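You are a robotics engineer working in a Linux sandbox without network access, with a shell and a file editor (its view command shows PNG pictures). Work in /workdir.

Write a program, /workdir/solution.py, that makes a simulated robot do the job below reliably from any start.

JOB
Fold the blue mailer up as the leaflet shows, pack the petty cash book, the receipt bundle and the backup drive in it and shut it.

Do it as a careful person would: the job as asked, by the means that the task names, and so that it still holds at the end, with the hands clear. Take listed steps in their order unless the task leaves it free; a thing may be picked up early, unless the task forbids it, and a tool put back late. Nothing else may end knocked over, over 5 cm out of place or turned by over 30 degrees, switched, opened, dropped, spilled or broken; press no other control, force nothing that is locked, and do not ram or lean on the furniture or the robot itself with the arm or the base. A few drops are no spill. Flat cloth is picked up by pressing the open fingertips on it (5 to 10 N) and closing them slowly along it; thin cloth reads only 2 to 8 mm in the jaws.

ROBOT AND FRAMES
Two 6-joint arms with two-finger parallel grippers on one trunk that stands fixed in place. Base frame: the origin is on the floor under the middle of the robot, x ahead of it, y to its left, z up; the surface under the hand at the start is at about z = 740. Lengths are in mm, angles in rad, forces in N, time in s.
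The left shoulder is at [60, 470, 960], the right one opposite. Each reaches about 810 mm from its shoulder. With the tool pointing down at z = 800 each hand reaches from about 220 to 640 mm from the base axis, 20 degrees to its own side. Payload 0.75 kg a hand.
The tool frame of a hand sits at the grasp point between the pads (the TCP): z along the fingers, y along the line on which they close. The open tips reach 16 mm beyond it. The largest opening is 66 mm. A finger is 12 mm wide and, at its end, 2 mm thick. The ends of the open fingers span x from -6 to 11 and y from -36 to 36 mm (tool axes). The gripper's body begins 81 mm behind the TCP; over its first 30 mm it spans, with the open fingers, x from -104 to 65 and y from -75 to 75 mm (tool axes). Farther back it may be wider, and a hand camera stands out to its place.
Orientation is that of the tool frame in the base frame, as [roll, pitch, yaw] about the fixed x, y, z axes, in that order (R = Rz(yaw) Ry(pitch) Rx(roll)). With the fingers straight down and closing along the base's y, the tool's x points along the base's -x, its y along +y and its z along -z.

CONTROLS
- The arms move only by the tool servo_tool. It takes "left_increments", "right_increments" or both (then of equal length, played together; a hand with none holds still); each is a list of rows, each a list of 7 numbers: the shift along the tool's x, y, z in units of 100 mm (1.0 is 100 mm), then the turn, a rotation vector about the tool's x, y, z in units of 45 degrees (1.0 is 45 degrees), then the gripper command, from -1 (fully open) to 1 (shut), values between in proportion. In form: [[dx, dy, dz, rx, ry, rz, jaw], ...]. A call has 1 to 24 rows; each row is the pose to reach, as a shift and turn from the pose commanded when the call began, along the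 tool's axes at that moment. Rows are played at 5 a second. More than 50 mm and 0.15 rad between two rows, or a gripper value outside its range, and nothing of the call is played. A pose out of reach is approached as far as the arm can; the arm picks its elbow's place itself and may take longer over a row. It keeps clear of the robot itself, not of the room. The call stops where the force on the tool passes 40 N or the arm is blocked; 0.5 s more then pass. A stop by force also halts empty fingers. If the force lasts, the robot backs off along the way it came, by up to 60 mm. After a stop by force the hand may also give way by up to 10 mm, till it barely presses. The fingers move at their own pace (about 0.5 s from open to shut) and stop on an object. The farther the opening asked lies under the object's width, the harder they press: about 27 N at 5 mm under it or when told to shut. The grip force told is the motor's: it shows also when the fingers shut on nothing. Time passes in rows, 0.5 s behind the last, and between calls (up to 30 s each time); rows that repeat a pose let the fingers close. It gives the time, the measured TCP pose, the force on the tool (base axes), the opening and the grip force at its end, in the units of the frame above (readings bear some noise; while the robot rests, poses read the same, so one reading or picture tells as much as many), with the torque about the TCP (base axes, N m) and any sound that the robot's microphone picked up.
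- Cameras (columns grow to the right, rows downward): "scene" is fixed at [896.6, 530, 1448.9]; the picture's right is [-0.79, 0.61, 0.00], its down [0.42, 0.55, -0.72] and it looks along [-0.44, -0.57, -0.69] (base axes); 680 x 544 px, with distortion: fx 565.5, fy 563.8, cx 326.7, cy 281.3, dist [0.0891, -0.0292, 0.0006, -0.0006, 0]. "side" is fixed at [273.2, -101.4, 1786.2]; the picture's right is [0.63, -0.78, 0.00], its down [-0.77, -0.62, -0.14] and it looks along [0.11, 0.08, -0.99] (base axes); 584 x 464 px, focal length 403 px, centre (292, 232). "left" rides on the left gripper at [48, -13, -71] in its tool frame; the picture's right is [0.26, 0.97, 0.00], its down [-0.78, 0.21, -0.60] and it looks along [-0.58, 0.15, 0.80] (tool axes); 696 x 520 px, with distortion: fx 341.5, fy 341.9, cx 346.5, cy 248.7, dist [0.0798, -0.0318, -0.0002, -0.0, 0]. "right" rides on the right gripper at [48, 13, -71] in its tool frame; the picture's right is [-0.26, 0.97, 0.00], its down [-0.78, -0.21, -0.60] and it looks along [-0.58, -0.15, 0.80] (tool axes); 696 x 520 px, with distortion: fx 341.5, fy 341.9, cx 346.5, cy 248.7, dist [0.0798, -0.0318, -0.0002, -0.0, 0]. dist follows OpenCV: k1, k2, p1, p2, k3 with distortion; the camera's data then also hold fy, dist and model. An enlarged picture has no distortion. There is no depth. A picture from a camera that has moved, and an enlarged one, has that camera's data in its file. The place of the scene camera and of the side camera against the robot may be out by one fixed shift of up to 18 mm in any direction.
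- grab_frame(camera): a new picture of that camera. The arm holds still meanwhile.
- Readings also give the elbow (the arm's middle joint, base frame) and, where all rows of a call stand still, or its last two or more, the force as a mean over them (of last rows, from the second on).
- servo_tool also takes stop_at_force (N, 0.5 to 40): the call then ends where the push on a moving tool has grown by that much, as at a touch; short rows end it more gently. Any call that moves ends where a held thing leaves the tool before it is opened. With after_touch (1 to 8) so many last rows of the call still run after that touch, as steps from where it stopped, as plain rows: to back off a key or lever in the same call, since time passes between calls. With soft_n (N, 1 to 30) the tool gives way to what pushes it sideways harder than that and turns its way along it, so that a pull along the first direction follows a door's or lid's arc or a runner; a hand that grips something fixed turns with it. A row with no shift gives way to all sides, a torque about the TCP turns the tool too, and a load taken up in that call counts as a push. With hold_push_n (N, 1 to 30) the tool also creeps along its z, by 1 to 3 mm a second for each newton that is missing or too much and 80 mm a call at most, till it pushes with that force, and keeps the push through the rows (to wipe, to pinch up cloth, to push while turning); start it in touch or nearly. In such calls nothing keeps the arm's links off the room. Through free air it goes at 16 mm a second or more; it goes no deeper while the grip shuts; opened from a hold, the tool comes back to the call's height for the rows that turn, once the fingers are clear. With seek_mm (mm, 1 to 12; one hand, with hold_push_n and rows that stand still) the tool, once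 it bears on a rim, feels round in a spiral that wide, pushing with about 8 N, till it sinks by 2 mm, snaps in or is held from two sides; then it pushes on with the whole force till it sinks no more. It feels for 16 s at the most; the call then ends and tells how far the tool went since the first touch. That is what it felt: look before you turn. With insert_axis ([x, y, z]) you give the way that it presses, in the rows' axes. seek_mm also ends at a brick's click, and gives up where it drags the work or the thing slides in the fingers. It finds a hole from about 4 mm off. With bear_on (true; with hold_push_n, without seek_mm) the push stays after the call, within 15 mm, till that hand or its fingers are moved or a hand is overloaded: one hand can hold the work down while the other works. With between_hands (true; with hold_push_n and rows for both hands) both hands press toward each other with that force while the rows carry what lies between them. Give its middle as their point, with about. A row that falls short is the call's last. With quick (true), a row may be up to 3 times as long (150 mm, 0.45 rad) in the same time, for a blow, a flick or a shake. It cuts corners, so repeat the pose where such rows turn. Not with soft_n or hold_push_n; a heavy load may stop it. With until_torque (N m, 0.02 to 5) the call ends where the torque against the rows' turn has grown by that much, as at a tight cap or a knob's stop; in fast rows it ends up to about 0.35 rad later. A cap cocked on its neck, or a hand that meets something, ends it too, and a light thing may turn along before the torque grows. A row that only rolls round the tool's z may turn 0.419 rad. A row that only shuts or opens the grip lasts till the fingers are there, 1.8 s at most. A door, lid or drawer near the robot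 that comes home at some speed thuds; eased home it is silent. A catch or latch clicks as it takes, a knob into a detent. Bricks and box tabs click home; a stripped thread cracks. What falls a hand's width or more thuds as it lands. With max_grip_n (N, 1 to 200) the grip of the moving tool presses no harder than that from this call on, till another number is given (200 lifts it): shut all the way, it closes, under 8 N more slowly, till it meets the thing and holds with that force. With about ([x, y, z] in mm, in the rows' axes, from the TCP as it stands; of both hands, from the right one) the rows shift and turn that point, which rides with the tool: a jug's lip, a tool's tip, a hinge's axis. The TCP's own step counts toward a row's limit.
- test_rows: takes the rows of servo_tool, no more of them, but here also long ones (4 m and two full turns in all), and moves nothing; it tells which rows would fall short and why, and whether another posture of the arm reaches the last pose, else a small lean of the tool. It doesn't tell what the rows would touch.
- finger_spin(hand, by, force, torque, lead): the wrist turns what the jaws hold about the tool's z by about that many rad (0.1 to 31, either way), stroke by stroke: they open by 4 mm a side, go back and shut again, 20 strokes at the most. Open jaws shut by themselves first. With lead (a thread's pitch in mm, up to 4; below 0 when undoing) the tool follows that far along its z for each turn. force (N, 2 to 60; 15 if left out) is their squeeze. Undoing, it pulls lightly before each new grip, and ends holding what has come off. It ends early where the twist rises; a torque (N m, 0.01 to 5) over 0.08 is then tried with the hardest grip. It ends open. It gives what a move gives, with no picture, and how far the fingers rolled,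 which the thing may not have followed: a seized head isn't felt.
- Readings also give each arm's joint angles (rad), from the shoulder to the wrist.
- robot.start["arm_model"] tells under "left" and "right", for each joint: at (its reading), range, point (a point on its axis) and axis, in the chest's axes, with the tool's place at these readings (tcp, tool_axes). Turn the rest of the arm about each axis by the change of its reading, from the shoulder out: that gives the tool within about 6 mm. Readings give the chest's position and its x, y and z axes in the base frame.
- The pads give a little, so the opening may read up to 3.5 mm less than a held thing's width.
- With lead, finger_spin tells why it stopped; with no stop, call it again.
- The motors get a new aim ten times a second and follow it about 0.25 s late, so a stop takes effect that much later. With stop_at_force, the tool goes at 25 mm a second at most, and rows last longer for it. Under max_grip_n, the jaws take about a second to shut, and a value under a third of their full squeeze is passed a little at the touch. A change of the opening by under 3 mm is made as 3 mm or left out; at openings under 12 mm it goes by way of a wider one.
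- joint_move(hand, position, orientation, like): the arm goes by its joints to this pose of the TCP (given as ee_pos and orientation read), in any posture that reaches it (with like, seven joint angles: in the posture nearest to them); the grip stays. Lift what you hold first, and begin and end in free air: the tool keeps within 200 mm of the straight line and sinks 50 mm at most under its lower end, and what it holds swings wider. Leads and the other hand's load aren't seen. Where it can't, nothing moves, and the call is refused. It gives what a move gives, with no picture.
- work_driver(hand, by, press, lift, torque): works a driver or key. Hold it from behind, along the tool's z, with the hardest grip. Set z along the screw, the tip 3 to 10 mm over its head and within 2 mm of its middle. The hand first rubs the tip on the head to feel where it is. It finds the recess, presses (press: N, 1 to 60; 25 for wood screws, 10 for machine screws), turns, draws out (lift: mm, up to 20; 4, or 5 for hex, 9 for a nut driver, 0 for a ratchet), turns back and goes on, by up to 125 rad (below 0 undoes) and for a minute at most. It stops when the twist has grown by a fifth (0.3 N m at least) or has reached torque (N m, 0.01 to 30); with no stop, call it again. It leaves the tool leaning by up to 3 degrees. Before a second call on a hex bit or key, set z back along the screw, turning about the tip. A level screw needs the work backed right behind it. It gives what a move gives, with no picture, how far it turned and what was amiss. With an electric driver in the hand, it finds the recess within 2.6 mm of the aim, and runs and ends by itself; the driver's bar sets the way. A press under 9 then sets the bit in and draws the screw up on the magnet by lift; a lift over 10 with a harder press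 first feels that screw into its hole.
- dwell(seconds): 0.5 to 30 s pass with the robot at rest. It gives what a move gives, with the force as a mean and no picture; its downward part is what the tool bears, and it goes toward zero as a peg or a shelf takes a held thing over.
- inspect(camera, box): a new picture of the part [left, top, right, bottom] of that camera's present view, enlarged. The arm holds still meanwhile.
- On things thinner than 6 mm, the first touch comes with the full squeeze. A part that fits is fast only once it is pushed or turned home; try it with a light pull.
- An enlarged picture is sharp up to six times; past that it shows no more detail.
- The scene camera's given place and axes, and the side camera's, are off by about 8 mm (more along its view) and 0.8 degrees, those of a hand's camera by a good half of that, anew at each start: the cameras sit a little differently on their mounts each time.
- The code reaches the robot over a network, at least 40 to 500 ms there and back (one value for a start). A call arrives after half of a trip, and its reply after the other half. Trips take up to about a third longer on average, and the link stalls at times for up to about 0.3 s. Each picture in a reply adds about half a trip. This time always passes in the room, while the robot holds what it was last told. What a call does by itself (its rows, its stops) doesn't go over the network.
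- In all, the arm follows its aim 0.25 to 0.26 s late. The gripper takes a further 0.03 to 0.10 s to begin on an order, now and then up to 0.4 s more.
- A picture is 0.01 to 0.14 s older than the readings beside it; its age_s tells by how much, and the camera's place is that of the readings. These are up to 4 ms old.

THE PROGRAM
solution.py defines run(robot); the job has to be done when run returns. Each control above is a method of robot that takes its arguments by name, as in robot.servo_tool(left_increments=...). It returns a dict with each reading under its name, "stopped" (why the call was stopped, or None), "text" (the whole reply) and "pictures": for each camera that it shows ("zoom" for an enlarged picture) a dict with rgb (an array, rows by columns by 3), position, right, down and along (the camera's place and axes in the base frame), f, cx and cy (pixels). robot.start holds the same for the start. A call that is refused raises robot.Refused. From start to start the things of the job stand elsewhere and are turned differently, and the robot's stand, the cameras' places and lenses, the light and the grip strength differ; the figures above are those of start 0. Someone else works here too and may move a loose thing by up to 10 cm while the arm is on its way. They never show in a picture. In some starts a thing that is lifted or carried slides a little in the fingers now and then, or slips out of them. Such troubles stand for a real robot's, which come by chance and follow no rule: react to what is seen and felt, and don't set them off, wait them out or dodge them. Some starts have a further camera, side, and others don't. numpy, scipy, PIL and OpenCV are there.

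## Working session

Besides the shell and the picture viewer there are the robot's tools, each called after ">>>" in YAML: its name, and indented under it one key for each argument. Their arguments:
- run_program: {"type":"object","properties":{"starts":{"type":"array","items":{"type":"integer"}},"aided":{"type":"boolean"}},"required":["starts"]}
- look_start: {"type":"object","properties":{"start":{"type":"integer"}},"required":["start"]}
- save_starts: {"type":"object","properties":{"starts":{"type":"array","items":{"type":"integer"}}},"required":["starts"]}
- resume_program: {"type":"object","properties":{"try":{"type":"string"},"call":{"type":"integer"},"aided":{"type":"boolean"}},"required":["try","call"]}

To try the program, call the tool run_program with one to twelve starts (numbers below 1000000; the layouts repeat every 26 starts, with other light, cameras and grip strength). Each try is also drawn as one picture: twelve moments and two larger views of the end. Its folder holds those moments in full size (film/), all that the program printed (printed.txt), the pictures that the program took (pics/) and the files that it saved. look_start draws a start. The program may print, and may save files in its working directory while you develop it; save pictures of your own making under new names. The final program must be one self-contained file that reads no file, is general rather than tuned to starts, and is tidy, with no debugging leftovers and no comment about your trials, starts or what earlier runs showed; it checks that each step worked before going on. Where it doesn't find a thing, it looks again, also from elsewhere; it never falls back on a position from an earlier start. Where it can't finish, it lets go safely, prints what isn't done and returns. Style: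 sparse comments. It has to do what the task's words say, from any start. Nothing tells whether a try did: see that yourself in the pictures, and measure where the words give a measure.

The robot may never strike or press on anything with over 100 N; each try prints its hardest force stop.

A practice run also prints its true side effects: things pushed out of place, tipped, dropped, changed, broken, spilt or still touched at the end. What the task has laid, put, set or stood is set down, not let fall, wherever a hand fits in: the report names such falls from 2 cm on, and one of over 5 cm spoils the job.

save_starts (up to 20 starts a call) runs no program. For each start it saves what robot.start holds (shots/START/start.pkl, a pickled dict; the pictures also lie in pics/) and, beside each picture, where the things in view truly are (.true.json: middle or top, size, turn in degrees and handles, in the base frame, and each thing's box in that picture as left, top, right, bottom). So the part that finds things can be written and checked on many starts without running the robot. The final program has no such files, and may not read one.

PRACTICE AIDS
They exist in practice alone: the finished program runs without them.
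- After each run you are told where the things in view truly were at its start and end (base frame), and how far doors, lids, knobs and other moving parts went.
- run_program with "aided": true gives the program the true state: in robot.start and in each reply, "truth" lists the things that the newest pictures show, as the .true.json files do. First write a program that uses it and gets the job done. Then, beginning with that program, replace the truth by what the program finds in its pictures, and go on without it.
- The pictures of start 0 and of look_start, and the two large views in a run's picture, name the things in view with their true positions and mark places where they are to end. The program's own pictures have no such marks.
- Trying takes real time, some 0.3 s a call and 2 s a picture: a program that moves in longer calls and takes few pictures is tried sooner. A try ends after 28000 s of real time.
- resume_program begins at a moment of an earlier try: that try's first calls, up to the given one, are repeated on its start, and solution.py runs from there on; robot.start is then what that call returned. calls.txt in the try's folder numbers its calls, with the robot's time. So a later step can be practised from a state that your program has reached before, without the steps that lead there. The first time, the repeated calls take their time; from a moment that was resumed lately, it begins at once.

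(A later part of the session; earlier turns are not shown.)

```bash
cd /workdir; cat src/a_core.py src/b_box.py src/e_rig.py src/z_run.py
```

```text
"""Folds a roll-end mailer with two arms, packs three things into it and shuts it."""
import re
from contextlib import suppress
from functools import cached_property

import cv2
import numpy as np
from scipy.optimize import least_squares
from scipy.spatial.transform import Rotation

HANDS = ('left', 'right')
SIDE = {'left': 1, 'right': -1}
HAND = {1: 'left', -1: 'right'}
X, Y, Z = np.eye(3)


class Failed(Exception):
    pass


def vec(*a):
    return np.array(a, float)


def unit(v):
    return np.asarray(v, float) / np.linalg.norm(v)


def cosd(a):
    return np.cos(np.radians(a))


def sind(a):
    return np.sin(np.radians(a))


def wrap(a, period=360.0):
    return (a + period / 2) % period - period / 2


def rot(w):
    return cv2.Rodrigues(np.asarray(w, float))[0]


def turn(axis, degrees):
    return rot(np.asarray(axis, float) * np.radians(degrees))


def rotvec(R):
    return Rotation.from_matrix(R).as_rotvec()


def frame(R=None, p=(0, 0, 0)):
    T = np.eye(4)
    if R is not None:
        T[:3, :3] = R
    T[:3, 3] = p
    return T


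def inv(T):
    return frame(T[:3, :3].T, -T[:3, :3].T @ T[:3, 3])


def apply(T, P):
    return np.asarray(P, float) @ T[:3, :3].T + T[:3, 3]


def shift(T, d):
    return frame(None, d) @ T


def nudge(x):
    """Small rigid motion from a shift in mm and a rotation vector in degrees."""
    return frame(rot(np.radians(x[3:6])), x[:3])


def blend(A, B, t):
    return frame(A[:3, :3] @ rot(t * rotvec(A[:3, :3].T @ B[:3, :3])), A[:3, 3] + t * (B[:3, 3] - A[:3, 3]))


# ---------------------------------------------------------------- arm kinematics

UPPER, FORE, WRIST = np.hypot(59.55, 300), 300.0, 199.8
BEND = np.arctan2(59.55, 300)
FLANGE = np.array([[0, 0, 1.0], [0, 1, 0], [-1, 0, 0]])
Q_LOW = vec(-3.054, -1.815, 0.035, -3.054, -1.832, -3.054)
Q_HIGH = vec(3.054, 1.221, 3.106, 3.054, 2.199, 3.054)


def joint_signs(s):
    return vec(-s, 1, 1, -s, 1, -s)


def links(s, q):
    """Frames of the six joints and of the tool, for joint angles in right-handed signs."""
    T = frame(rot(Z * q[0]), (60, 470 * s, 960))
    out = [T]
    for axis, angle, shift in ((Y, q[1], (0, 0, 0)), (Y, q[2] - np.pi / 2, (59.55, 0, 300)), (X, q[3], (200, 0, 0)),
                               (Y, q[4], (100, 0, 0)), (X, q[5], (0, 0, 0))):
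        T = T @ frame(rot(axis * angle), shift)
        out.append(T)
    return out + [T @ frame(FLANGE, (WRIST, 0, 0))]


def solve_arm(s, T, near=None):
    """Joint angles for a tool pose (nearest to `near`), or None where the arm is too short."""
    w = T[:3, 3] - WRIST * T[:3, 2] - vec(60, 470 * s, 960)
    r, d = np.hypot(w[0], w[1]), np.linalg.norm(w)
    if d > UPPER + FORE - 1 or d < 80:
        return None
    shoulder = np.pi / 2 - np.arctan2(w[2], r) - np.arccos((UPPER ** 2 + d * d - FORE ** 2) / (2 * UPPER * d)) - BEND
    elbow = np.pi - np.arccos((UPPER ** 2 + FORE ** 2 - d * d) / (2 * UPPER * FORE)) + BEND
    waist = np.arctan2(w[1], w[0])
    M = (rot(Z * waist) @ rot(Y * (shoulder + elbow - np.pi / 2))).T @ T[:3, :3] @ FLANGE.T
    options = []
    for k in (1, -1):
        options.append(vec(waist, shoulder, elbow, np.arctan2(k * M[1, 0], -k * M[2, 0]),
                           k * np.arccos(np.clip(M[0, 0], -1, 1)), np.arctan2(k * M[0, 1], k * M[0, 2])))
    if near is None:
        return options[0]
    for q in options:
        q[3::2] = near[3::2] + wrap(q[3::2] - near[3::2], 2 * np.pi)
    return min(options, key=lambda q: np.abs(q - near).sum())


def in_range(q, margin=0.03):
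    return q is not None and bool(np.all(q > Q_LOW + margin) and np.all(q < Q_HIGH - margin))


def attitude(heading, tilt, spin):
    """Tool axes: turned by `spin` about the vertical, then the fingers swung by `tilt` from down toward `heading`."""
    return turn(vec(sind(heading), -cosd(heading), 0), tilt) @ turn(Z, spin) @ np.diag([-1.0, 1, -1])


def jacobian(s, q, point=None):
    """How the tool moves (mm at `point`, rad) with each joint."""
    F = links(s, q)
    point = F[-1][:3, 3] if point is None else point
    axes = [T[:3, k] for T, k in zip(F, (2, 1, 1, 0, 1, 0))]
    return np.array([np.r_[np.cross(a, point - T[:3, 3]), a] for a, T in zip(axes, F)]).T


# ---------------------------------------------------------------- the mailer

TABLE, CARD = 740.0, 2.8
HALF_U, HALF_V, HEIGHT, LID = 66.5, 108.3, 68.8, 130.2


def arc(centre, radius, a0, a1, n=5):
    return [(centre[0] + radius * cosd(a), centre[1] + radius * sind(a)) for a in np.linspace(a0, a1, n)]


def mirrored(half):
    return half + [(u, -v) for u, v in half[::-1] if v]


def build_panels():
    """name: (parent, point on the crease, crease axis, outline) on the flat blank; u runs to the lid, v to the left."""
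    panels = {
        'floor': (None, None, None, mirrored([(66.5, 108.3), (-66.5, 108.3)])),
        'front': ('floor', (-66.5, 0), Y, mirrored([(-66.5, 105.3), (-135.2, 105.3)] + arc((-135.2, 0), 10.5, 90, 0))),
        'back': ('floor', (66.5, 0), -Y, mirrored([(135.3, 105.3), (66.5, 105.3)])),
        'lid': ('back', (135.3, 0), -Y, mirrored([(265.5, 97.3), (135.3, 97.3)])),
        'tuck': ('lid', (265.5, 0), -Y, mirrored(arc((307.5, 73), 19.5, 0, 90) + [(265.5, 92.5)])),
    }
    ear = [(133.5, 105.3), (130.8, 143), (118, 167.5), (73, 167.5), (70, 164.5), (70, 105.3)]
    wing = [(258.5, 97.3), (236, 157.5), (192.5, 157.5), (177.3, 148.5), (163.7, 138.8), (150.5, 126.5), (141.3, 112.5),
            (138, 97.3)]
    for s, k in ((1, 'L'), (-1, 'R')):
        for name, parent, crease, outline in (
                ('earB', 'back', 105, ear), ('earF', 'front', 105, [(-u, v) for u, v in ear]), ('wing', 'lid', 97, wing),
                ('outer', 'floor', 108.3, [(67.7, 108.3), (67.7, 177.5), (-67.7, 177.5), (-67.7, 108.3)]),
                ('top', 'outer' + k, 177.3, [(63.6, 177.5), (63.6, 184.2), (-63.6, 184.2), (-63.6, 177.5)]),
                ('inner', 'top' + k, 184.2, [(63.6, 184.2), (60.7, 251.5), (-60.7, 251.5), (-63.6, 184.2)])):
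            panels[name + k] = (parent, (0, s * crease), s * X, [(u, s * v) for u, v in outline])
    for name, (parent, point, axis, outline) in panels.items():
        outline = np.array(outline, float)
        if cv2.contourArea(outline.astype(np.float32), True) < 0:
            outline = outline[::-1]
        panels[name] = (parent, None if point is None else vec(*point, 0), axis, outline)
    return panels


PANELS = build_panels()
CREASES = [name for name in PANELS if name != 'floor']


def panel_frames(pose, angles):
    """Where each panel's flat coordinates lie in the base frame; z = 0 is the middle of the card."""
    out = {'floor': pose}
    for name in CREASES:
        parent, point, axis, _ = PANELS[name]
        R = turn(axis, angles.get(name, 0.0))
        out[name] = out[parent] @ frame(R, point - R @ point)
    return out


def on_table(x, y, yaw):
    return frame(turn(Z, yaw), (x, y, TABLE + CARD / 2))


def inside(outline, P):
    a, b = outline, np.roll(outline, -1, 0)
    u, v = P[:, :1], P[:, 1:2]
    spans = (a[:, 1] > v) != (b[:, 1] > v)
    cross = a[:, 0] + (v - a[:, 1]) * (b[:, 0] - a[:, 0]) / np.where(b[:, 1] == a[:, 1], 1, b[:, 1] - a[:, 1])
    return (spans & (u < cross)).sum(1) % 2 == 1


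def rim_samples(outline, step):
    """Points along an outline, with their outward normals."""
    points, normals = [], []
    for a, b in zip(outline, np.roll(outline, -1, 0)):
        length = np.linalg.norm(b - a)
        n = max(1, int(round(length / step)))
        points += [a + (b - a) * (i + 0.5) / n for i in range(n)]
        normals += [vec(b[1] - a[1], a[0] - b[0]) / length] * n
    return np.pad(points, ((0, 0), (0, 1))), np.pad(normals, ((0, 0), (0, 1)))


def on_blank(P):
    return np.any([inside(p[3], P) for p in PANELS.values()], 0)


def blank_rim():
    points, normals = map(np.vstack, zip(*[rim_samples(p[3], 5) for p in PANELS.values()]))
    free = ~on_blank(points + 2 * normals) & ~on_blank(points + 5 * normals)
    return points[free], normals[free]


RIM, RIM_NORMALS = blank_rim()


# ---------------------------------------------------------------- moving

OPEN, SHUT = -1.0, 1.0
STIFFNESS = vec(170, 330, 230, 65, 100, 10) * 1000


def slack(s, q):
    """How far each joint sags under its command, and how far friction holds it back (rad)."""
    reach = np.linalg.norm(apply(links(s, q)[-1], (0, 0, -130))[:2] - (60, 470 * s)) / 100 - 4
    return (np.radians([0, 1.2 + 0.32 * reach, 0.27, 0, 0.05, 0]),
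            np.radians([0.15, 1.05 + 0.12 * reach, 0.4, 0.15, 0.22, 0.16]))


def jaw_for(width):
    return float(np.clip(1 - width / 33, -1, 1))


class Rig:
    """The two arms. Poses are true tool poses; joint offsets and friction are made up for on the way to the motors."""

    def __init__(self, robot):
        self.robot = robot
        self.now = robot.start
        self.error = {h: np.zeros(12) for h in HANDS}
        self.fixed = {c: View(p) for c, p in robot.start['pictures'].items() if c in ('scene', 'side')}
        self.jaw = {h: OPEN for h in HANDS}
        self.adrift = set(HANDS)  # hands whose commanded pose is known only roughly: at the start and after a stop
        self.clicks = 0
        self.aim, self.goal, self.lean, self.bias, self.load = {}, {}, {}, {}, {}
        for h in HANDS:
            self.sync(h)

    def call(self, control, **arguments):
        try:
            self.now = getattr(self.robot, control)(**arguments)
        except self.robot.Refused as refusal:
            self.goal = {h: self.pose(h) for h in HANDS}
            raise Failed(f'the robot refused: {refusal}') from None
        self.clicks += ''.join(re.findall(r'heard:.*', self.now['text'])).count('click')

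    def sync(self, h):
        self.aim[h], self.goal[h] = self.reading(h), self.pose(h)
        self.lean[h], self.bias[h], self.load[h] = np.zeros(6), np.zeros(6), np.zeros(3)

    def command(self, h, q):
        sag, friction = slack(SIDE[h], q)
        q = q + self.lean[h] * friction - sag + self.bias[h] + self.load[h] @ jacobian(SIDE[h], q)[:3] / STIFFNESS
        return links(SIDE[h], q - np.radians(self.error[h][:6]))[-1]

    def jump(self, h, T):
        """Goes by the joints; afterwards the commanded pose is known exactly."""
        q = self.solve(h, T, None)
        aim = self.command(h, q)
        self.call('joint_move', hand=h, position=aim[:3, 3].tolist(),
                  orientation=Rotation.from_matrix(aim[:3, :3]).as_euler('xyz').tolist(),
                  like=np.insert(q * joint_signs(SIDE[h]), 2, 0).tolist())
        if self.now['stopped']:
            self.halt(self.now['stopped'])
        self.aim[h], self.goal[h] = aim, T
        self.adrift.discard(h)

    def halt(self, why):
        self.adrift = set(HANDS)
        for h in HANDS:
            self.sync(h)
        raise Failed(why)

    def reading(self, h):
        return frame(Rotation.from_euler('xyz', self.now[h + '_orientation']).as_matrix(), self.now[h + '_ee_pos'])

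    def motors(self, h, T=None):
        q = np.delete(self.now[h + '_joint angles'], 2) * joint_signs(SIDE[h])
        exact = solve_arm(SIDE[h], self.reading(h) if T is None else T, q)
        return exact if exact is not None and np.abs(exact - q).max() < 0.02 else q

    def joints(self, h):
        return self.motors(h) + np.radians(self.error[h][:6])

    def pose(self, h):
        return links(SIDE[h], self.joints(h))[-1]

    def force(self, h):
        return np.array(self.now[h + '_force'], float)

    def width(self, h):
        return self.now[h + '_gripper_width']

    def send(self, paths, **options):
        """Plays motor poses, {hand: [(pose, jaw), ...]}; goes on where card has only slipped from between the pads."""
        slips = 0
        while any(paths.values()):
            rows = {}
            for h, path in paths.items():
                steps = [(inv(self.aim[h]) @ T, jaw) for T, jaw in path[:24]]
                rows[h + '_increments'] = [[*(D[:3, 3] / 100).tolist(), *(rotvec(D[:3, :3]) / (np.pi / 4)).tolist(), jaw]
                                           for D, jaw in steps]
            self.call('servo_tool', **rows, **options)
            for h, path in paths.items():
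                self.aim[h], self.jaw[h] = path[:24][-1]
            stop = self.now['stopped'] or 'out of reach' in self.now['text'] and 'a pose was out of reach'
            if not stop:
                paths = {h: path[24:] for h, path in paths.items()}
                continue
            self.adrift, slips = set(HANDS), slips + 1
            slipped = re.search(r'row (\d+).*held thing left', stop)
            if not slipped or slips > 8:
                self.halt(stop)
            rest = {h: path[int(slipped.group(1)):] or path[-1:] for h, path in paths.items()}
            count = max(map(len, rest.values()))
            rest = {h: rest.get(h) or [(self.aim[h], self.jaw[h])] * count for h in HANDS}
            self.aim = {h: self.reading(h) for h in HANDS}
            paths = self.spread(rest)

    def plan(self, paths, step, by_joints=False):
        """Joint angles and jaw values, row by row, on the way through the given poses."""
        state = {h: (self.goal[h], self.jaw[h], solve_arm(SIDE[h], self.goal[h], self.joints(h))) for h in paths}
        rows = {h: [] for h in paths}
        for i in range(max(map(len, paths.values()))):
            ends, count = {}, 1
            for h, path in paths.items():
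                point = path[min(i, len(path) - 1)]
                T, jaw = point if isinstance(point, tuple) else (point, state[h][1])
                ends[h] = (T, jaw, self.solve(h, T, None if by_joints else state[h][2]))
                D = inv(state[h][0]) @ T
                count = max(count, np.linalg.norm(apply(D, TIP) - TIP) / step,
                            np.linalg.norm(rotvec(D[:3, :3])) / min(0.125, step / 120),
                            np.abs(ends[h][2] - state[h][2]).max() / 0.15 * by_joints)
            count = int(np.ceil(count))
            for h, (T, jaw, end) in ends.items():
                A, before, begin = state[h]
                q = begin
                for t in np.arange(1, count + 1) / count:
                    q = begin + t * (end - begin) if by_joints else self.solve(h, blend(A, T, t), q)
                    rows[h].append((q, float(before + t * (jaw - before))))
                state[h] = (T, jaw, q)
        return rows

    def reaches(self, h, T):
        q = solve_arm(SIDE[h], T)
        return q is not None and in_range(q - np.radians(self.error[h][:6]), 0.04)

    def solve(self, h, T, near):
        q = solve_arm(SIDE[h], T, near)
        if q is None or not in_range(q - np.radians(self.error[h][:6]), 0.015):
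            raise Failed(f'the {h} arm cannot reach {np.round(T[:3, 3])}')
        return q

    def drive(self, rows, **options):
        """Plays planned rows, with each motor led by its friction in the way it is to turn."""
        paths = {}
        for h, path in rows.items():
            at, paths[h] = solve_arm(SIDE[h], self.goal[h], self.joints(h)), []
            for q, jaw in path:
                self.lean[h] = np.clip(self.lean[h] + (q - at) / 0.002, -1, 1)
                self.bias[h] = self.bias[h] * np.exp(-np.abs(q - at).max() / 0.3)
                paths[h].append((self.command(h, q), jaw))
                at = q
            self.goal[h] = links(SIDE[h], at)[-1]
        self.send(self.spread(paths), **options)

    def spread(self, paths):
        """Puts rows in between wherever a step is longer than the robot takes."""
        out, before = {h: [] for h in paths}, dict(self.aim)
        for row in zip(*paths.values()):
            steps = [inv(before[h]) @ T for h, (T, _) in zip(paths, row)]
            n = 1 + int(max(max(np.linalg.norm(D[:3, 3]) / 49, np.linalg.norm(rotvec(D[:3, :3])) / 0.145) for D in steps))
            for h, (T, jaw) in zip(paths, row):
                out[h] += [(blend(before[h], T, (i + 1) / n), jaw) for i in range(n)]
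                before[h] = T
        return out

    def move(self, paths, step=30.0, **options):
        """Straight pieces through poses, {hand: [pose or (pose, jaw), ...]}; the hands keep in step."""
        self.drive(self.plan(paths, step), **options)

    def go(self, h, *path, **options):
        self.move({h: list(path)}, **options)

    def swing(self, paths):
        """Like move, but by the joints: for free air."""
        for h in self.adrift & set(paths):
            self.jump(h, self.goal[h])
        self.drive(self.plan(paths, 40.0, by_joints=True))

    def grip(self, h, jaw, force=200):
        self.send({h: [(self.aim[h], jaw)]}, max_grip_n=force)

    def wait(self, seconds):
        self.call('dwell', seconds=seconds)

    def tip(self, h):
        return apply(self.pose(h), TIP)

    def miss(self, h):
        return self.tip(h) - apply(self.goal[h], TIP)

    def settle(self, *hands, within=1.0, tries=4):
        """Creeps up on the goal joint by joint: a joint that fell short is asked for that much more."""
        for _ in range(tries):
            paths = {}
            for h in hands:
                if np.linalg.norm(self.miss(h)) > within:
                    s, q = SIDE[h], self.joints(h)
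                    goal = solve_arm(s, self.goal[h], q)
                    lag = goal - q
                    far = np.abs(lag) * np.linalg.norm(jacobian(s, q)[:3], axis=0) > 0.4 * within
                    self.bias[h] = np.clip(self.bias[h] + far * lag * np.where(lag * self.lean[h] > 0, 1, 0.5), -0.012, 0.012)
                    self.lean[h] = np.where(far, np.sign(lag), self.lean[h])
                    paths[h] = [(self.command(h, goal), self.jaw[h])]
            if not paths:
                break
            self.send(self.spread(paths))

    def press(self, loads, rows=3):
        """Changes, over some rows, the force that each hand is to bear on its work where it stands."""
        paths = {}
        for h, load in loads.items():
            q, paths[h] = solve_arm(SIDE[h], self.goal[h], self.joints(h)), []
            for self.load[h] in np.linspace(self.load[h], load, rows + 1)[1:]:
                paths[h].append((self.command(h, q), self.jaw[h]))
        self.send(self.spread(paths))

    def relax(self, *hands, lift=0.3):
        """Takes the load off hands that press down, too little for the joints' friction to let them rise."""
        paths = {}
        for h in hands:
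            q = self.joints(h)
            rise = np.linalg.lstsq(jacobian(SIDE[h], q), vec(0, 0, 1, 0, 0, 0), rcond=1e-6)[0]
            self.goal[h], self.bias[h], self.load[h] = self.pose(h), np.zeros(6), np.zeros(3)
            self.lean[h] = lift * np.clip(rise / 0.001, -1, 1)
            paths[h] = [(self.command(h, q), self.jaw[h])]
        self.send(self.spread(paths))

    def view(self, camera, picture):
        view = View(picture)
        if camera in HANDS:
            view.motors = self.motors(camera, view.pose @ inv(MOUNT[SIDE[camera]]))
            view.pose = camera_pose(SIDE[camera], view.motors, self.error[camera])
        else:
            view.pose = self.fixed[camera].pose
        hulls = []
        for h in HANDS:
            hulls += arm_hulls(SIDE[h], self.joints(h), self.width(h))[:2 if h == camera else None]
        hide(view, hulls, 6 if camera in HANDS else 2)
        return view

    def look(self, camera):
        return self.view(camera, self.robot.grab_frame(camera=camera)['pictures'][camera])

    def zoom(self, camera, points):
        """An enlarged picture of the points from a fixed camera."""
        whole = self.fixed[camera]
        px = whole.project(points)
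        half = whole.size * min(np.max(np.ptp(px, axis=0) / whole.size), 1) / 2
        middle = np.clip((px.min(0) + px.max(0)) / 2, half, whole.size - half)
        box = np.r_[middle - half, middle + half].round().astype(int).tolist()
        return self.view(camera, self.robot.inspect(camera=camera, box=box)['pictures']['zoom'])


def run(robot):
    job = Job(robot)
    steps = job.steps()
    for n, (_, step) in enumerate(steps):
        try:
            step()
        except Failed as trouble:
            job.back_off()
            print(f'Stopped: {trouble}. Not done: ' + ', '.join(what for what, _ in steps[n:]) + '.')
            return
    print('The mailer is folded, packed and shut.')
```

```bash
cd /workdir; cat devjob.py devtail.py e21.py mk.sh; cat dry.py corner.py
```

```text
import json, traceback, time
LOCALS=json.load(open('/workdir/locals.json'))
class DevJob(Job):
    gauge=np.zeros(3); helped=0; heard=0
    def fresh(s,since):
        return {k:t for k,t in s.rig.robot.truth.items() if t['n']>=since}
    def true_state(s,since):
        spy=s.rig.robot; tr=s.fresh(since); ang=dict(s.angles); ang.update({spy.NAMES[k]:t['now'] for k,t in tr.items() if 'now' in t})
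        if 'blue mailer' not in spy.truth: return s.place,ang,[]
        b=spy.truth['blue mailer']; p0=vec(*b['centre'][:2],wrap(b['yaw']+90)); A,B=[np.zeros(2)],[p0[:2]]
        F=panel_frames(np.eye(4),ang)
        for k,t in tr.items():
            if k in spy.NAMES and PANELS[spy.NAMES[k]][0]=='floor': A.append(apply(F[spy.NAMES[k]],(*LOCALS[k+':pivot'],0))[:2]); B.append(t['pivot'][:2])
            elif k in spy.NAMES and abs(ang[spy.NAMES[k]])<3 and abs(ang[PANELS[spy.NAMES[k]][0]])<3 and k[-4:] in('wall',' top'): A.append(apply(F[spy.NAMES[k]],(*LOCALS[k+':centre'],0))[:2]); B.append(t['centre'][:2])
        A,B=np.array(A),np.array(B,float)
        x=least_squares(lambda x:np.r_[(A@turn(Z,x[2])[:2,:2].T+x[:2]-B).ravel(),x[2]-p0[2]],p0).x
        return x,ang,[spy.NAMES[k] for k in tr if k in spy.NAMES]
    def say(s,tag,place,ang,hands=(),known=(),extra=''):
        rig=s.rig; spy=rig.robot; b=spy.truth.get('blue mailer',{})
        o=f"{rig.now['time']:.0f} {tag} [{place[0]:.0f} {place[1]:.0f} {place[2]:.1f}]"+(f" TILT{b['tilt']}" if b.get('tilt') else '')+' '
        last=s.__dict__.setdefault('said',dict.fromkeys(CREASES,0)); new={k:v for k,v in ang.items() if abs(v-last[k])>2.5 and k in known}
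        o+=' '.join(f'{k}={v:.0f}' for k,v in new.items()); last.update(new)
        for h in hands: o+=f" |{h[0]} p{apply(inv(s.ground()),rig.tip(h)).round().astype(int)} m{rig.miss(h).round().astype(int)} F{rig.force(h).round().astype(int)} w{rig.width(h):.0f}"
        for l in spy.log[min(s.heard,len(spy.log)):]:
            for t in re.findall('heard:.*',l[2]['text']): o+=' ~'+t[:60]
            if l[2].get('stopped'): o+=' ^'+l[2]['stopped'][11:70]
        s.heard=len(spy.log); s.log(o+extra)
    def log(s,o):
        with open('trace.txt','a') as f: print(o,file=f)
    def snap(s,tag,kind,act):
        rig=s.rig; spy=rig.robot; n=len(spy.log); before=(s.place.copy(),dict(s.angles)); doubts=dict(s.doubts); out=err=None
        try: out=act()
        except Failed as e: err=e
        place,ang,known=s.true_state(n+spy.base)
        spy.obs.append(dict(kind=kind,tag=tag,calls=(n,len(spy.log)),place=place,angles=dict(ang),known=known,gauge=s.gauge,believed=before,doubts=doubts,locked=set(s.locked),
            found=(s.place.copy(),dict(s.angles)),error=dict(rig.error),fixed={c:v.pose for c,v in rig.fixed.items()},goal=dict(rig.goal),truth=s.fresh(n+spy.base),items=dict(s.items)))
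        return place,ang,known,out,err,sum(l[0] in('grab_frame','inspect') for l in spy.log[n:])
    def observe(s):
        place,ang,known,_,err,pics=s.snap('obs','observe',lambda:Job.observe(s)); x=f' #{len(s.rig.robot.obs)-1}'+(f' pics{pics}' if pics>4 else '')
        if known:
            e={k:s.angles[k]-ang[k] for k in known if k not in s.locked}
            for k in 'LR':
                if 'inner'+k in e and 'top'+k in e: e['inner'+k]+=e['top'+k]
                else: e.pop('inner'+k,0)
                e.pop('top'+k,0)
            d=s.place-place-s.gauge
            x+=''.join(f' e.{k}{v:+.0f}' for k,v in e.items() if abs(v)>(2.4 if k in('front','back','lid') else 4))
            if np.any(np.abs(d)>(2.5,2.5,0.8)): x+=f' e.place{d.round(1)}'
            gross=[k for k,v in e.items() if abs(v)>12 and not(k[:4]in('wing','tuck') and ang['lid']>60)]
            if err or gross or np.any(np.abs(d)>(8,8,3)):
                x+=f' VISERR {err or ""}'; s.helped+=1; s.place=place+s.gauge; s.angles.update({k:ang[k] for k in known if k not in s.locked}); s.doubts={}; err=None
        else: place,ang,known=s.place,s.angles,CREASES
        s.say('obs',place,ang,(),known,x)
        if err: raise err
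    def note(s,tag,*hands):
        place,ang,known,*_=s.snap(tag,'note',s.views); s.say('  '+tag,place,ang,hands,known,f' #{len(s.rig.robot.obs)-1}')
    def item_errors(s,names):
        tr=s.rig.robot.truth
        return ' '.join(f"{k[0]}{np.round(s.items[k]).astype(int) if k in s.items else None}"+(f"e{np.round([*(s.items[k][:2]-s.gauge[:2]-tr[k]['centre'][:2]),wrap(s.items[k][2]-tr[k]['yaw']-90,180)]).astype(int)} z{tr[k]['centre'][2]:.0f} t{tr[k]['tilt']}" if k in s.items and k in tr else '') for k in names)
    def locate(s,names):
        *_,missing,err,pics=s.snap('items','items',lambda:Job.locate(s,names))
        s.log(f"{s.rig.now['time']:.0f} items #{len(s.rig.robot.obs)-1} pics{pics} {s.item_errors(names)} {missing or ''}")
        if err: raise err
        tr=s.rig.robot.truth
        for k in names:
            if k in tr and (k in missing or np.abs(s.items[k][:2]-tr[k]['centre'][:2]).max()>25) and tr[k]['centre'][2]<750:
                s.log('VISERR '+k); s.helped+=1; s.items[k]=vec(*tr[k]['centre'][:2],tr[k]['yaw']+90)+s.gauge; missing=[m for m in missing if m!=k]
        return missing
    def take(s,name,side):
        try: return Job.take(s,name,side)
        finally: s.log('    took '+s.item_errors([name]))
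    def clear_table(s):
        rig=s.rig
        if s.noside: rig.fixed.pop('side',None)
        place,*_=s.snap('cal','note',s.views); s.gauge=s.place-place; s.log(f"{rig.now['time']:.0f} cal {s.place} gauge {s.gauge} cams {list(rig.fixed)} of {list(rig.robot.start['pictures'])}"); s.mark('cal')
        Job.clear_table(s)
    def see_to(s,what,done,action,settings):
        def act(x):
            s.log(f'> {what} {x}')
            try: action(x)
            except Failed as e:
                s.log(f"TROUBLE {what} {str(e)[:150]} {' '.join(f'{f.name}:{f.lineno}' for f in traceback.extract_tb(e.__traceback__)[1:4])}"); s.note('trouble',*HANDS); s.troubles=getattr(s,'troubles',0)+1
                if s.troubles>6: raise TimeoutError('too many troubles')
                raise
            if s.rig.now['time']>s.limit: raise TimeoutError('too long')
        Job.see_to(s,what,done,act,settings)
    def mark(s,name):
        spy=s.rig.robot; n=len(spy.log)-1+spy.base
        d={k:v for k,v in s.rig.__dict__.items() if k not in('robot','now','fixed')}
        fx={c:{k:(a if k not in('rgb','blue','hidden','signs') else None) for k,a in v.__dict__.items()} for c,v in s.rig.fixed.items()}
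        pickle.dump((n,d,fx,{k:v for k,v in s.__dict__.items() if k!='rig'},spy.truth),open(f'ck_{name}.pkl','wb')); s.log(f'MARK {name} call {n}')
    @classmethod
    def resume(cls,spy,path):
        n,d,fx,j,tr=pickle.load(open('/workdir/runs/'+path,'rb')); spy.base=n; spy.truth={**tr,**spy.truth}
        rig=Rig.__new__(Rig); rig.__dict__.update(d); rig.robot=spy; rig.now=spy.start if 'left_ee_pos' in spy.start else spy.dwell(seconds=0.5); rig.fixed={}
        for c,v in fx.items(): rig.fixed[c]=View.__new__(View); rig.fixed[c].__dict__.update(v)
        job=cls.__new__(cls); job.__dict__.update(j); job.heard=0; job.rig=rig; return job
    limit=1400; noside=False
    def play(s,first=0,last=9):
        for i,(name,step) in list(enumerate(s.steps()))[first:last+1]:
            s.log(f'== {i} {name}')
            try: step()
            except Exception as e:
                tb=[f'{f.name}:{f.lineno}' for f in traceback.extract_tb(e.__traceback__)][1:]
                o=f"FAIL {name} t={s.rig.now['time']:.0f} {type(e).__name__} {str(e)[:200]} {' '.join(tb[-5:])}"; s.log(o); print(o)
                s.note('failed',*HANDS); s.back_off(); return
            s.mark(str(i))
        o=f"DONE t={s.rig.now['time']:.0f} helped {s.helped}"; s.log(o); print(o)


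import pickle
class Spy:
    def __init__(s,robot):
        s.r=robot; s.start=robot.start; s.Refused=robot.Refused; s.log=[]; s.truth={}; s.tag=''
        s.note('start',{},robot.start)
    def note(s,name,k,r):
        for t in r.get('truth') or []: s.truth[t['name'].replace('blue mailer ','')]={**t,'n':len(s.log)+s.base}
        d={a:b for a,b in r.items() if a!='pictures'}
        P={c:{a:(b if a!='rgb' else cv2.imencode('.jpg',np.ascontiguousarray(b),[cv2.IMWRITE_JPEG_QUALITY,98,cv2.IMWRITE_JPEG_SAMPLING_FACTOR,cv2.IMWRITE_JPEG_SAMPLING_FACTOR_444])[1]) for a,b in p.items()} for c,p in r.get('pictures',{}).items()}
        s.log.append((name,k,d,P,s.tag))
    def __getattr__(s,name):
        def f(**k):
            r=getattr(s.r,name)(**k); s.note(name,k,r); return r
        return f
    def mark(s,name,rig,**extra):
        """checkpoint for resume_program"""
        d={k:v for k,v in rig.__dict__.items() if k not in('robot','now')}
        n=len(s.log)-1+s.base
        pickle.dump((n,d,extra,s.truth),open(f'ck_{name}.pkl','wb')); print('MARK',name,'call',n)
    base=0
    NAMES={'front wall':'front','back wall':'back','lid':'lid','tuck flap':'tuck',**{f'{a} {b}':c+a[0].upper() for a in('left','right') for b,c in(('back ear','earB'),('front ear','earF'),('lid wing','wing'),('outer wall','outer'),('wall top','top'),('inner wall','inner'))}}
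    def angles(s):
        return {s.NAMES[t['name'][12:]]:t['now'] for t in s.log[-1][2].get('truth',[]) if 'now' in t}
    def tell(s,tag,rig=None,*hands):
        b=s.truth.get('blue mailer',{})
        o=f"{tag} box{b.get('centre')} {b.get('yaw',0)+90} t{b.get('tilt')} "+' '.join(f'{k}={v:.0f}' for k,v in sorted(s.angles().items()) if abs(v)>0.9)
        for h in hands: o+=f" |{h[0]} miss{rig.miss(h)} F{rig.force(h).round().astype(int)} w{rig.width(h):.0f}"
        print(o)
    def restore(s,path):
        n,d,extra,tr=pickle.load(open('/workdir/runs/'+path,'rb')); s.base=n; s.truth={**tr,**s.truth}
        rig=Rig.__new__(Rig); rig.__dict__.update(d); rig.robot=s; rig.now=s.start if 'left_ee_pos' in s.start else s.dwell(seconds=0.5)
        if 'lean' not in d: rig.lean={h:np.zeros(6) for h in HANDS}; rig.bias={h:np.zeros(6) for h in HANDS}
        if 'load' not in d: rig.load={h:np.zeros(3) for h in HANDS}
        return rig,extra
    def save(s): pickle.dump(s.log,open('log.pkl','wb')); pickle.dump(s.obs,open('obs.pkl','wb'))
    obs=[]
np.set_printoptions(suppress=True,linewidth=200,precision=1)
def run(robot):
    spy=Spy(robot)
    try: experiment(spy)
    except Exception:
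        import traceback; print(traceback.format_exc()[-900:])
    finally: spy.save()
def experiment(robot):
    job=DevJob(robot); job.noside=int(robot.start['left_ee_pos'][0]*10)%3==0; job.play()
#!/bin/bash
cat src/[a-y]_*.py "$@" devtail.py > solution.py; python3 -m py_compile solution.py
import os; os.environ['OPENBLAS_NUM_THREADS']='1'
from dev import *
from scipy.spatial import ConvexHull
import inspect as insp
NAMES=['fA','fB','rail','d405','bridge','cam','neck','upper','fore','fore2','wrist']
def plate2(o):
    g=np.stack(np.meshgrid(np.arange(o[:,0].min(),o[:,0].max(),12),np.arange(o[:,1].min(),o[:,1].max(),12)),-1).reshape(-1,2)
    g=g[inside(o,g)]; return np.vstack([np.c_[g,np.zeros(len(g))],rim_samples(o,5)[0]])
PL2={n:plate2(p[3]) for n,p in PANELS.items()}
EQ=lambda H: np.unique(ConvexHull(H).equations.round(5),axis=0)
def dense(H): return np.linspace(H[:,None],H[None],5).reshape(-1,3)
def gap(A,B):
    if np.linalg.norm(A.mean(0)-B.mean(0))>260: return 99
    f=lambda A,B:(dense(B)@(e:=EQ(A))[:,:3].T+e[:,3]).max(1).min()
    return min(f(A,B),f(B,A))
class Fake:
    def __init__(s):
        s.cmd={h:rest_pose(SIDE[h]) for h in HANDS}; s.w={h:66. for h in HANDS}; s.t=0; s.n=0; s.job=None; s.q={h:solve_arm(SIDE[h],s.cmd[h]) for h in HANDS}
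        s.start={**s.reply(),'pictures':{}}; s.on=True
    def reply(s):
        r={'stopped':None,'text':'','time':s.t}
        for h in HANDS:
            T=s.cmd[h]; r.update({h+'_ee_pos':T[:3,3],h+'_orientation':Rotation.from_matrix(T[:3,:3]).as_euler('xyz'),h+'_joint angles':np.insert(s.q[h]*joint_signs(SIDE[h]),2,0),h+'_force':[0,0,0],h+'_gripper_width':max(s.w[h],1.8)})
        return r
    def dwell(s,seconds): s.t+=seconds+0.6; s.n+=1; return s.reply()
    def joint_move(s,hand,position,orientation,like):
        s.cmd[hand]=frame(Rotation.from_euler('xyz',orientation).as_matrix(),position); s.q[hand]=solve_arm(SIDE[hand],s.cmd[hand]); s.t+=2.5; return s.reply()
    def servo_tool(s,**k):
        T0=dict(s.cmd); hs=[h for h in HANDS if h+'_increments' in k]; n=len(k[hs[0]+'_increments']); s.t+=0.75+0.2*n; s.n+=1; worst={}
        def rec(key,d,lim):
            if d<lim: worst[key]=min(worst.get(key,99),round(d))
        j=s.job
        if s.on and j.place is not None:
            F=panel_frames(on_table(*j.place),j.angles); P=[(m,apply(F[m],PL2[m])) for m in PANELS]; allP=np.vstack([p for m,p in P]); lab=sum([[m]*len(p) for m,p in P],[])
        for i in range(n):
            for h in hs:
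                r=np.array(k[h+'_increments'][i]); s.cmd[h]=T0[h]@frame(rot(r[3:6]*np.pi/4),r[:3]*100); s.w[h]=33*(1-r[6]); s.q[h]=solve_arm(SIDE[h],s.cmd[h],s.q[h])
            if not s.on or (n-1-i)%2: continue
            HH={h:arm_hulls(SIDE[h],s.q[h],s.w[h]) for h in HANDS}
            for h in hs:
                q=s.q[h]; m=np.degrees(np.minimum(q-Q_LOW,Q_HIGH-q)); rec(f'{h[0]}.j{m.argmin()}',m.min(),9); rec(h[0]+'.sing',np.degrees(q[4]),14)
                for nm,H in zip(NAMES,HH[h]):
                    if nm=='upper': continue
                    lo=H[H[:,2]<885]
                    if len(lo): rec(f'{h[0]}.{nm}-BEAM',lo[:,0].min()-195,3)
                    if nm not in('fA','fB'): rec(f'{h[0]}.{nm}-TABLE',H[:,2].min()-TABLE,14)
                    if j.place is not None and nm!='fore':
                        e=EQ(H); d=(allP@e[:,:3].T+e[:,3]).max(1); a=d.argmin()
                        if nm in('fA','fB'):
                            if 'swing' in [f.function for f in insp.stack(0)[:6]]: rec(f'{h[0]}.f-{lab[a]}',d[a]-1.4,8)
                        else: rec(f'{h[0]}.{nm}-{lab[a]}',d[a]-1.4,8)
            if np.linalg.norm(s.cmd['left'][:3,3]-s.cmd['right'][:3,3])<330:
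                for na,A in zip(NAMES,HH['left']):
                    for nb,B in zip(NAMES,HH['right']):
                        if 'upper' not in(na,nb): rec(f'HH {na}-{nb}',gap(A,B),18)
        if worst:
            st=[f'{f.function}:{f.lineno}' for f in insp.stack(0) if f.filename.endswith(('h_job.py','g_cal.py'))]
            print(f'{s.t:.0f}',' '.join(st[:2]),' '.join(f'{k}={v}' for k,v in worst.items()))
        return s.reply()
import builtins
import dev
dev.slack=lambda s,q:(np.zeros(6),np.zeros(6))
dev.STIFFNESS=STIFFNESS*1e6
class Dry(Job):
    force=None
    def observe(s):
        for k in s.doubts:
            if k=='wingL' and s.angles[k]==6: s.angles[k]=11
            if k=='outerL' or k=='outerR': s.rig.clicks=2
            if k[:4]=='earB' and s.angles[k]>80: s.angles['back']=80
        s.doubts={}
        if s.force: s.stand_by(*[k for k in (1,-1) if k not in s.holding],vantage=s.force)
    def drag(s,paths,force,step):
        loc=insp.stack(0)[1].frame.f_locals; Job.drag(s,paths,force,step)
        for n in loc.get('names',[]): s.items[n]=vec(*loc['spots'][n][1],s.items[n][2])
    def locate(s,names):
        for n in range(3): s.look_out(HANDS,n)
        return []
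    def carries(s,h): return True
    def note(s,*a): pass
    def mark(s,*a): pass
Fake.Refused=ZeroDivisionError
if __name__=='__main__':
    n=int(sys.argv[1]); o={}
    for f in glob.glob(f'shots/{n}/pics/*.true.json'):
        for t in json.load(open(f))['things']: o[t['name']]=t
    f=Fake(); j=f.job=Dry(f); b=o['blue mailer']; j.place=vec(*b['centre'][:2],b['yaw']+90)
    j.items={k:vec(*o[k]['centre'][:2],o[k]['yaw']+90) for k in THINGS}
    dev.calibrate=lambda rig:j.place; dev.find_item=lambda name,*a:(1,j.items[name]); j.rig.look=lambda c:None
    want=[int(a) for a in sys.argv[2].split(',')] if len(sys.argv)>2 else range(10); force=sys.argv[3] if len(sys.argv)>3 else None
    for i,(name,step) in enumerate(j.steps()):
        f.on=i in want
        if f.on: print('==',i,name,round(f.t),f.n)
        if i==1: j.observe=lambda:(Dry.observe(j),setattr(j,'force',force))
        step()
        if i==max(want): break
    print('time',f.t,f.n)
import sys,itertools,traceback,collections
from dry import *
import dry,dev
def run(place,stage,angles=None):
    f=Fake(); f.on=len(sys.argv)>3; j=f.job=Dry(f); j.place=vec(*place); j.items={k:vec(300,440,90) for k in THINGS}
    dev.find_item=lambda name,*a:(1,j.items[name]); j.rig.look=lambda c:None
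    worst={}
    orig=j.rig.solve
    def solve(h,T,near):
        q=solve_arm(SIDE[h],T,near)
        st=[x for x in insp.stack(0) if x.filename.endswith('h_job.py')]
        key=' '.join(f'{x.function}:{x.lineno}' for x in st[:2])
        if q is None: worst[(key,'reach')]=-1; raise Failed('short '+key)
        m=np.degrees(np.minimum(q-Q_LOW,Q_HIGH-q))
        if m.min()<7: k=(key,f'{h[0]}j{m.argmin()}'); worst[k]=min(worst.get(k,99),round(m.min(),1))
        return q
    j.rig.solve=solve
    j.shift_blank=lambda *a:None
    on=f.on; f.on=False; j.stand_by(1,-1); f.on=on
    if stage==1: j.see_to('b',lambda:j.angles['back']>38,j.start_back_wall,(7.5,))
    else:
        j.angles.update(back=52,wingL=16)
        for name,step in j.steps()[1:]: step()
    return worst
if __name__=='__main__':
    stage=int(sys.argv[1]); P,L=(FIRST_PLACE,eval(sys.argv[2])) if stage==1 else (WORK_PLACE,eval(sys.argv[2]))
    allw={}
    for c in [(0,0,0)]+list(itertools.product((-.6,.6),repeat=3))+[tuple(k*e) for e in np.eye(3,dtype=int).tolist() for e in [np.array(e)] for k in(1,-1)]:
        if len(sys.argv)>3: print('CORNER',c)
        try: w=run(P+np.multiply(c,L),stage)
        except Failed as e: print(c,e); continue
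        for k,v in w.items(): allw.setdefault(k,{})[c]=v
    for k,v in allw.items(): print(k,'nominal',v.get((0,0,0)),'worst',min(v.values()),min(v,key=v.get))
```

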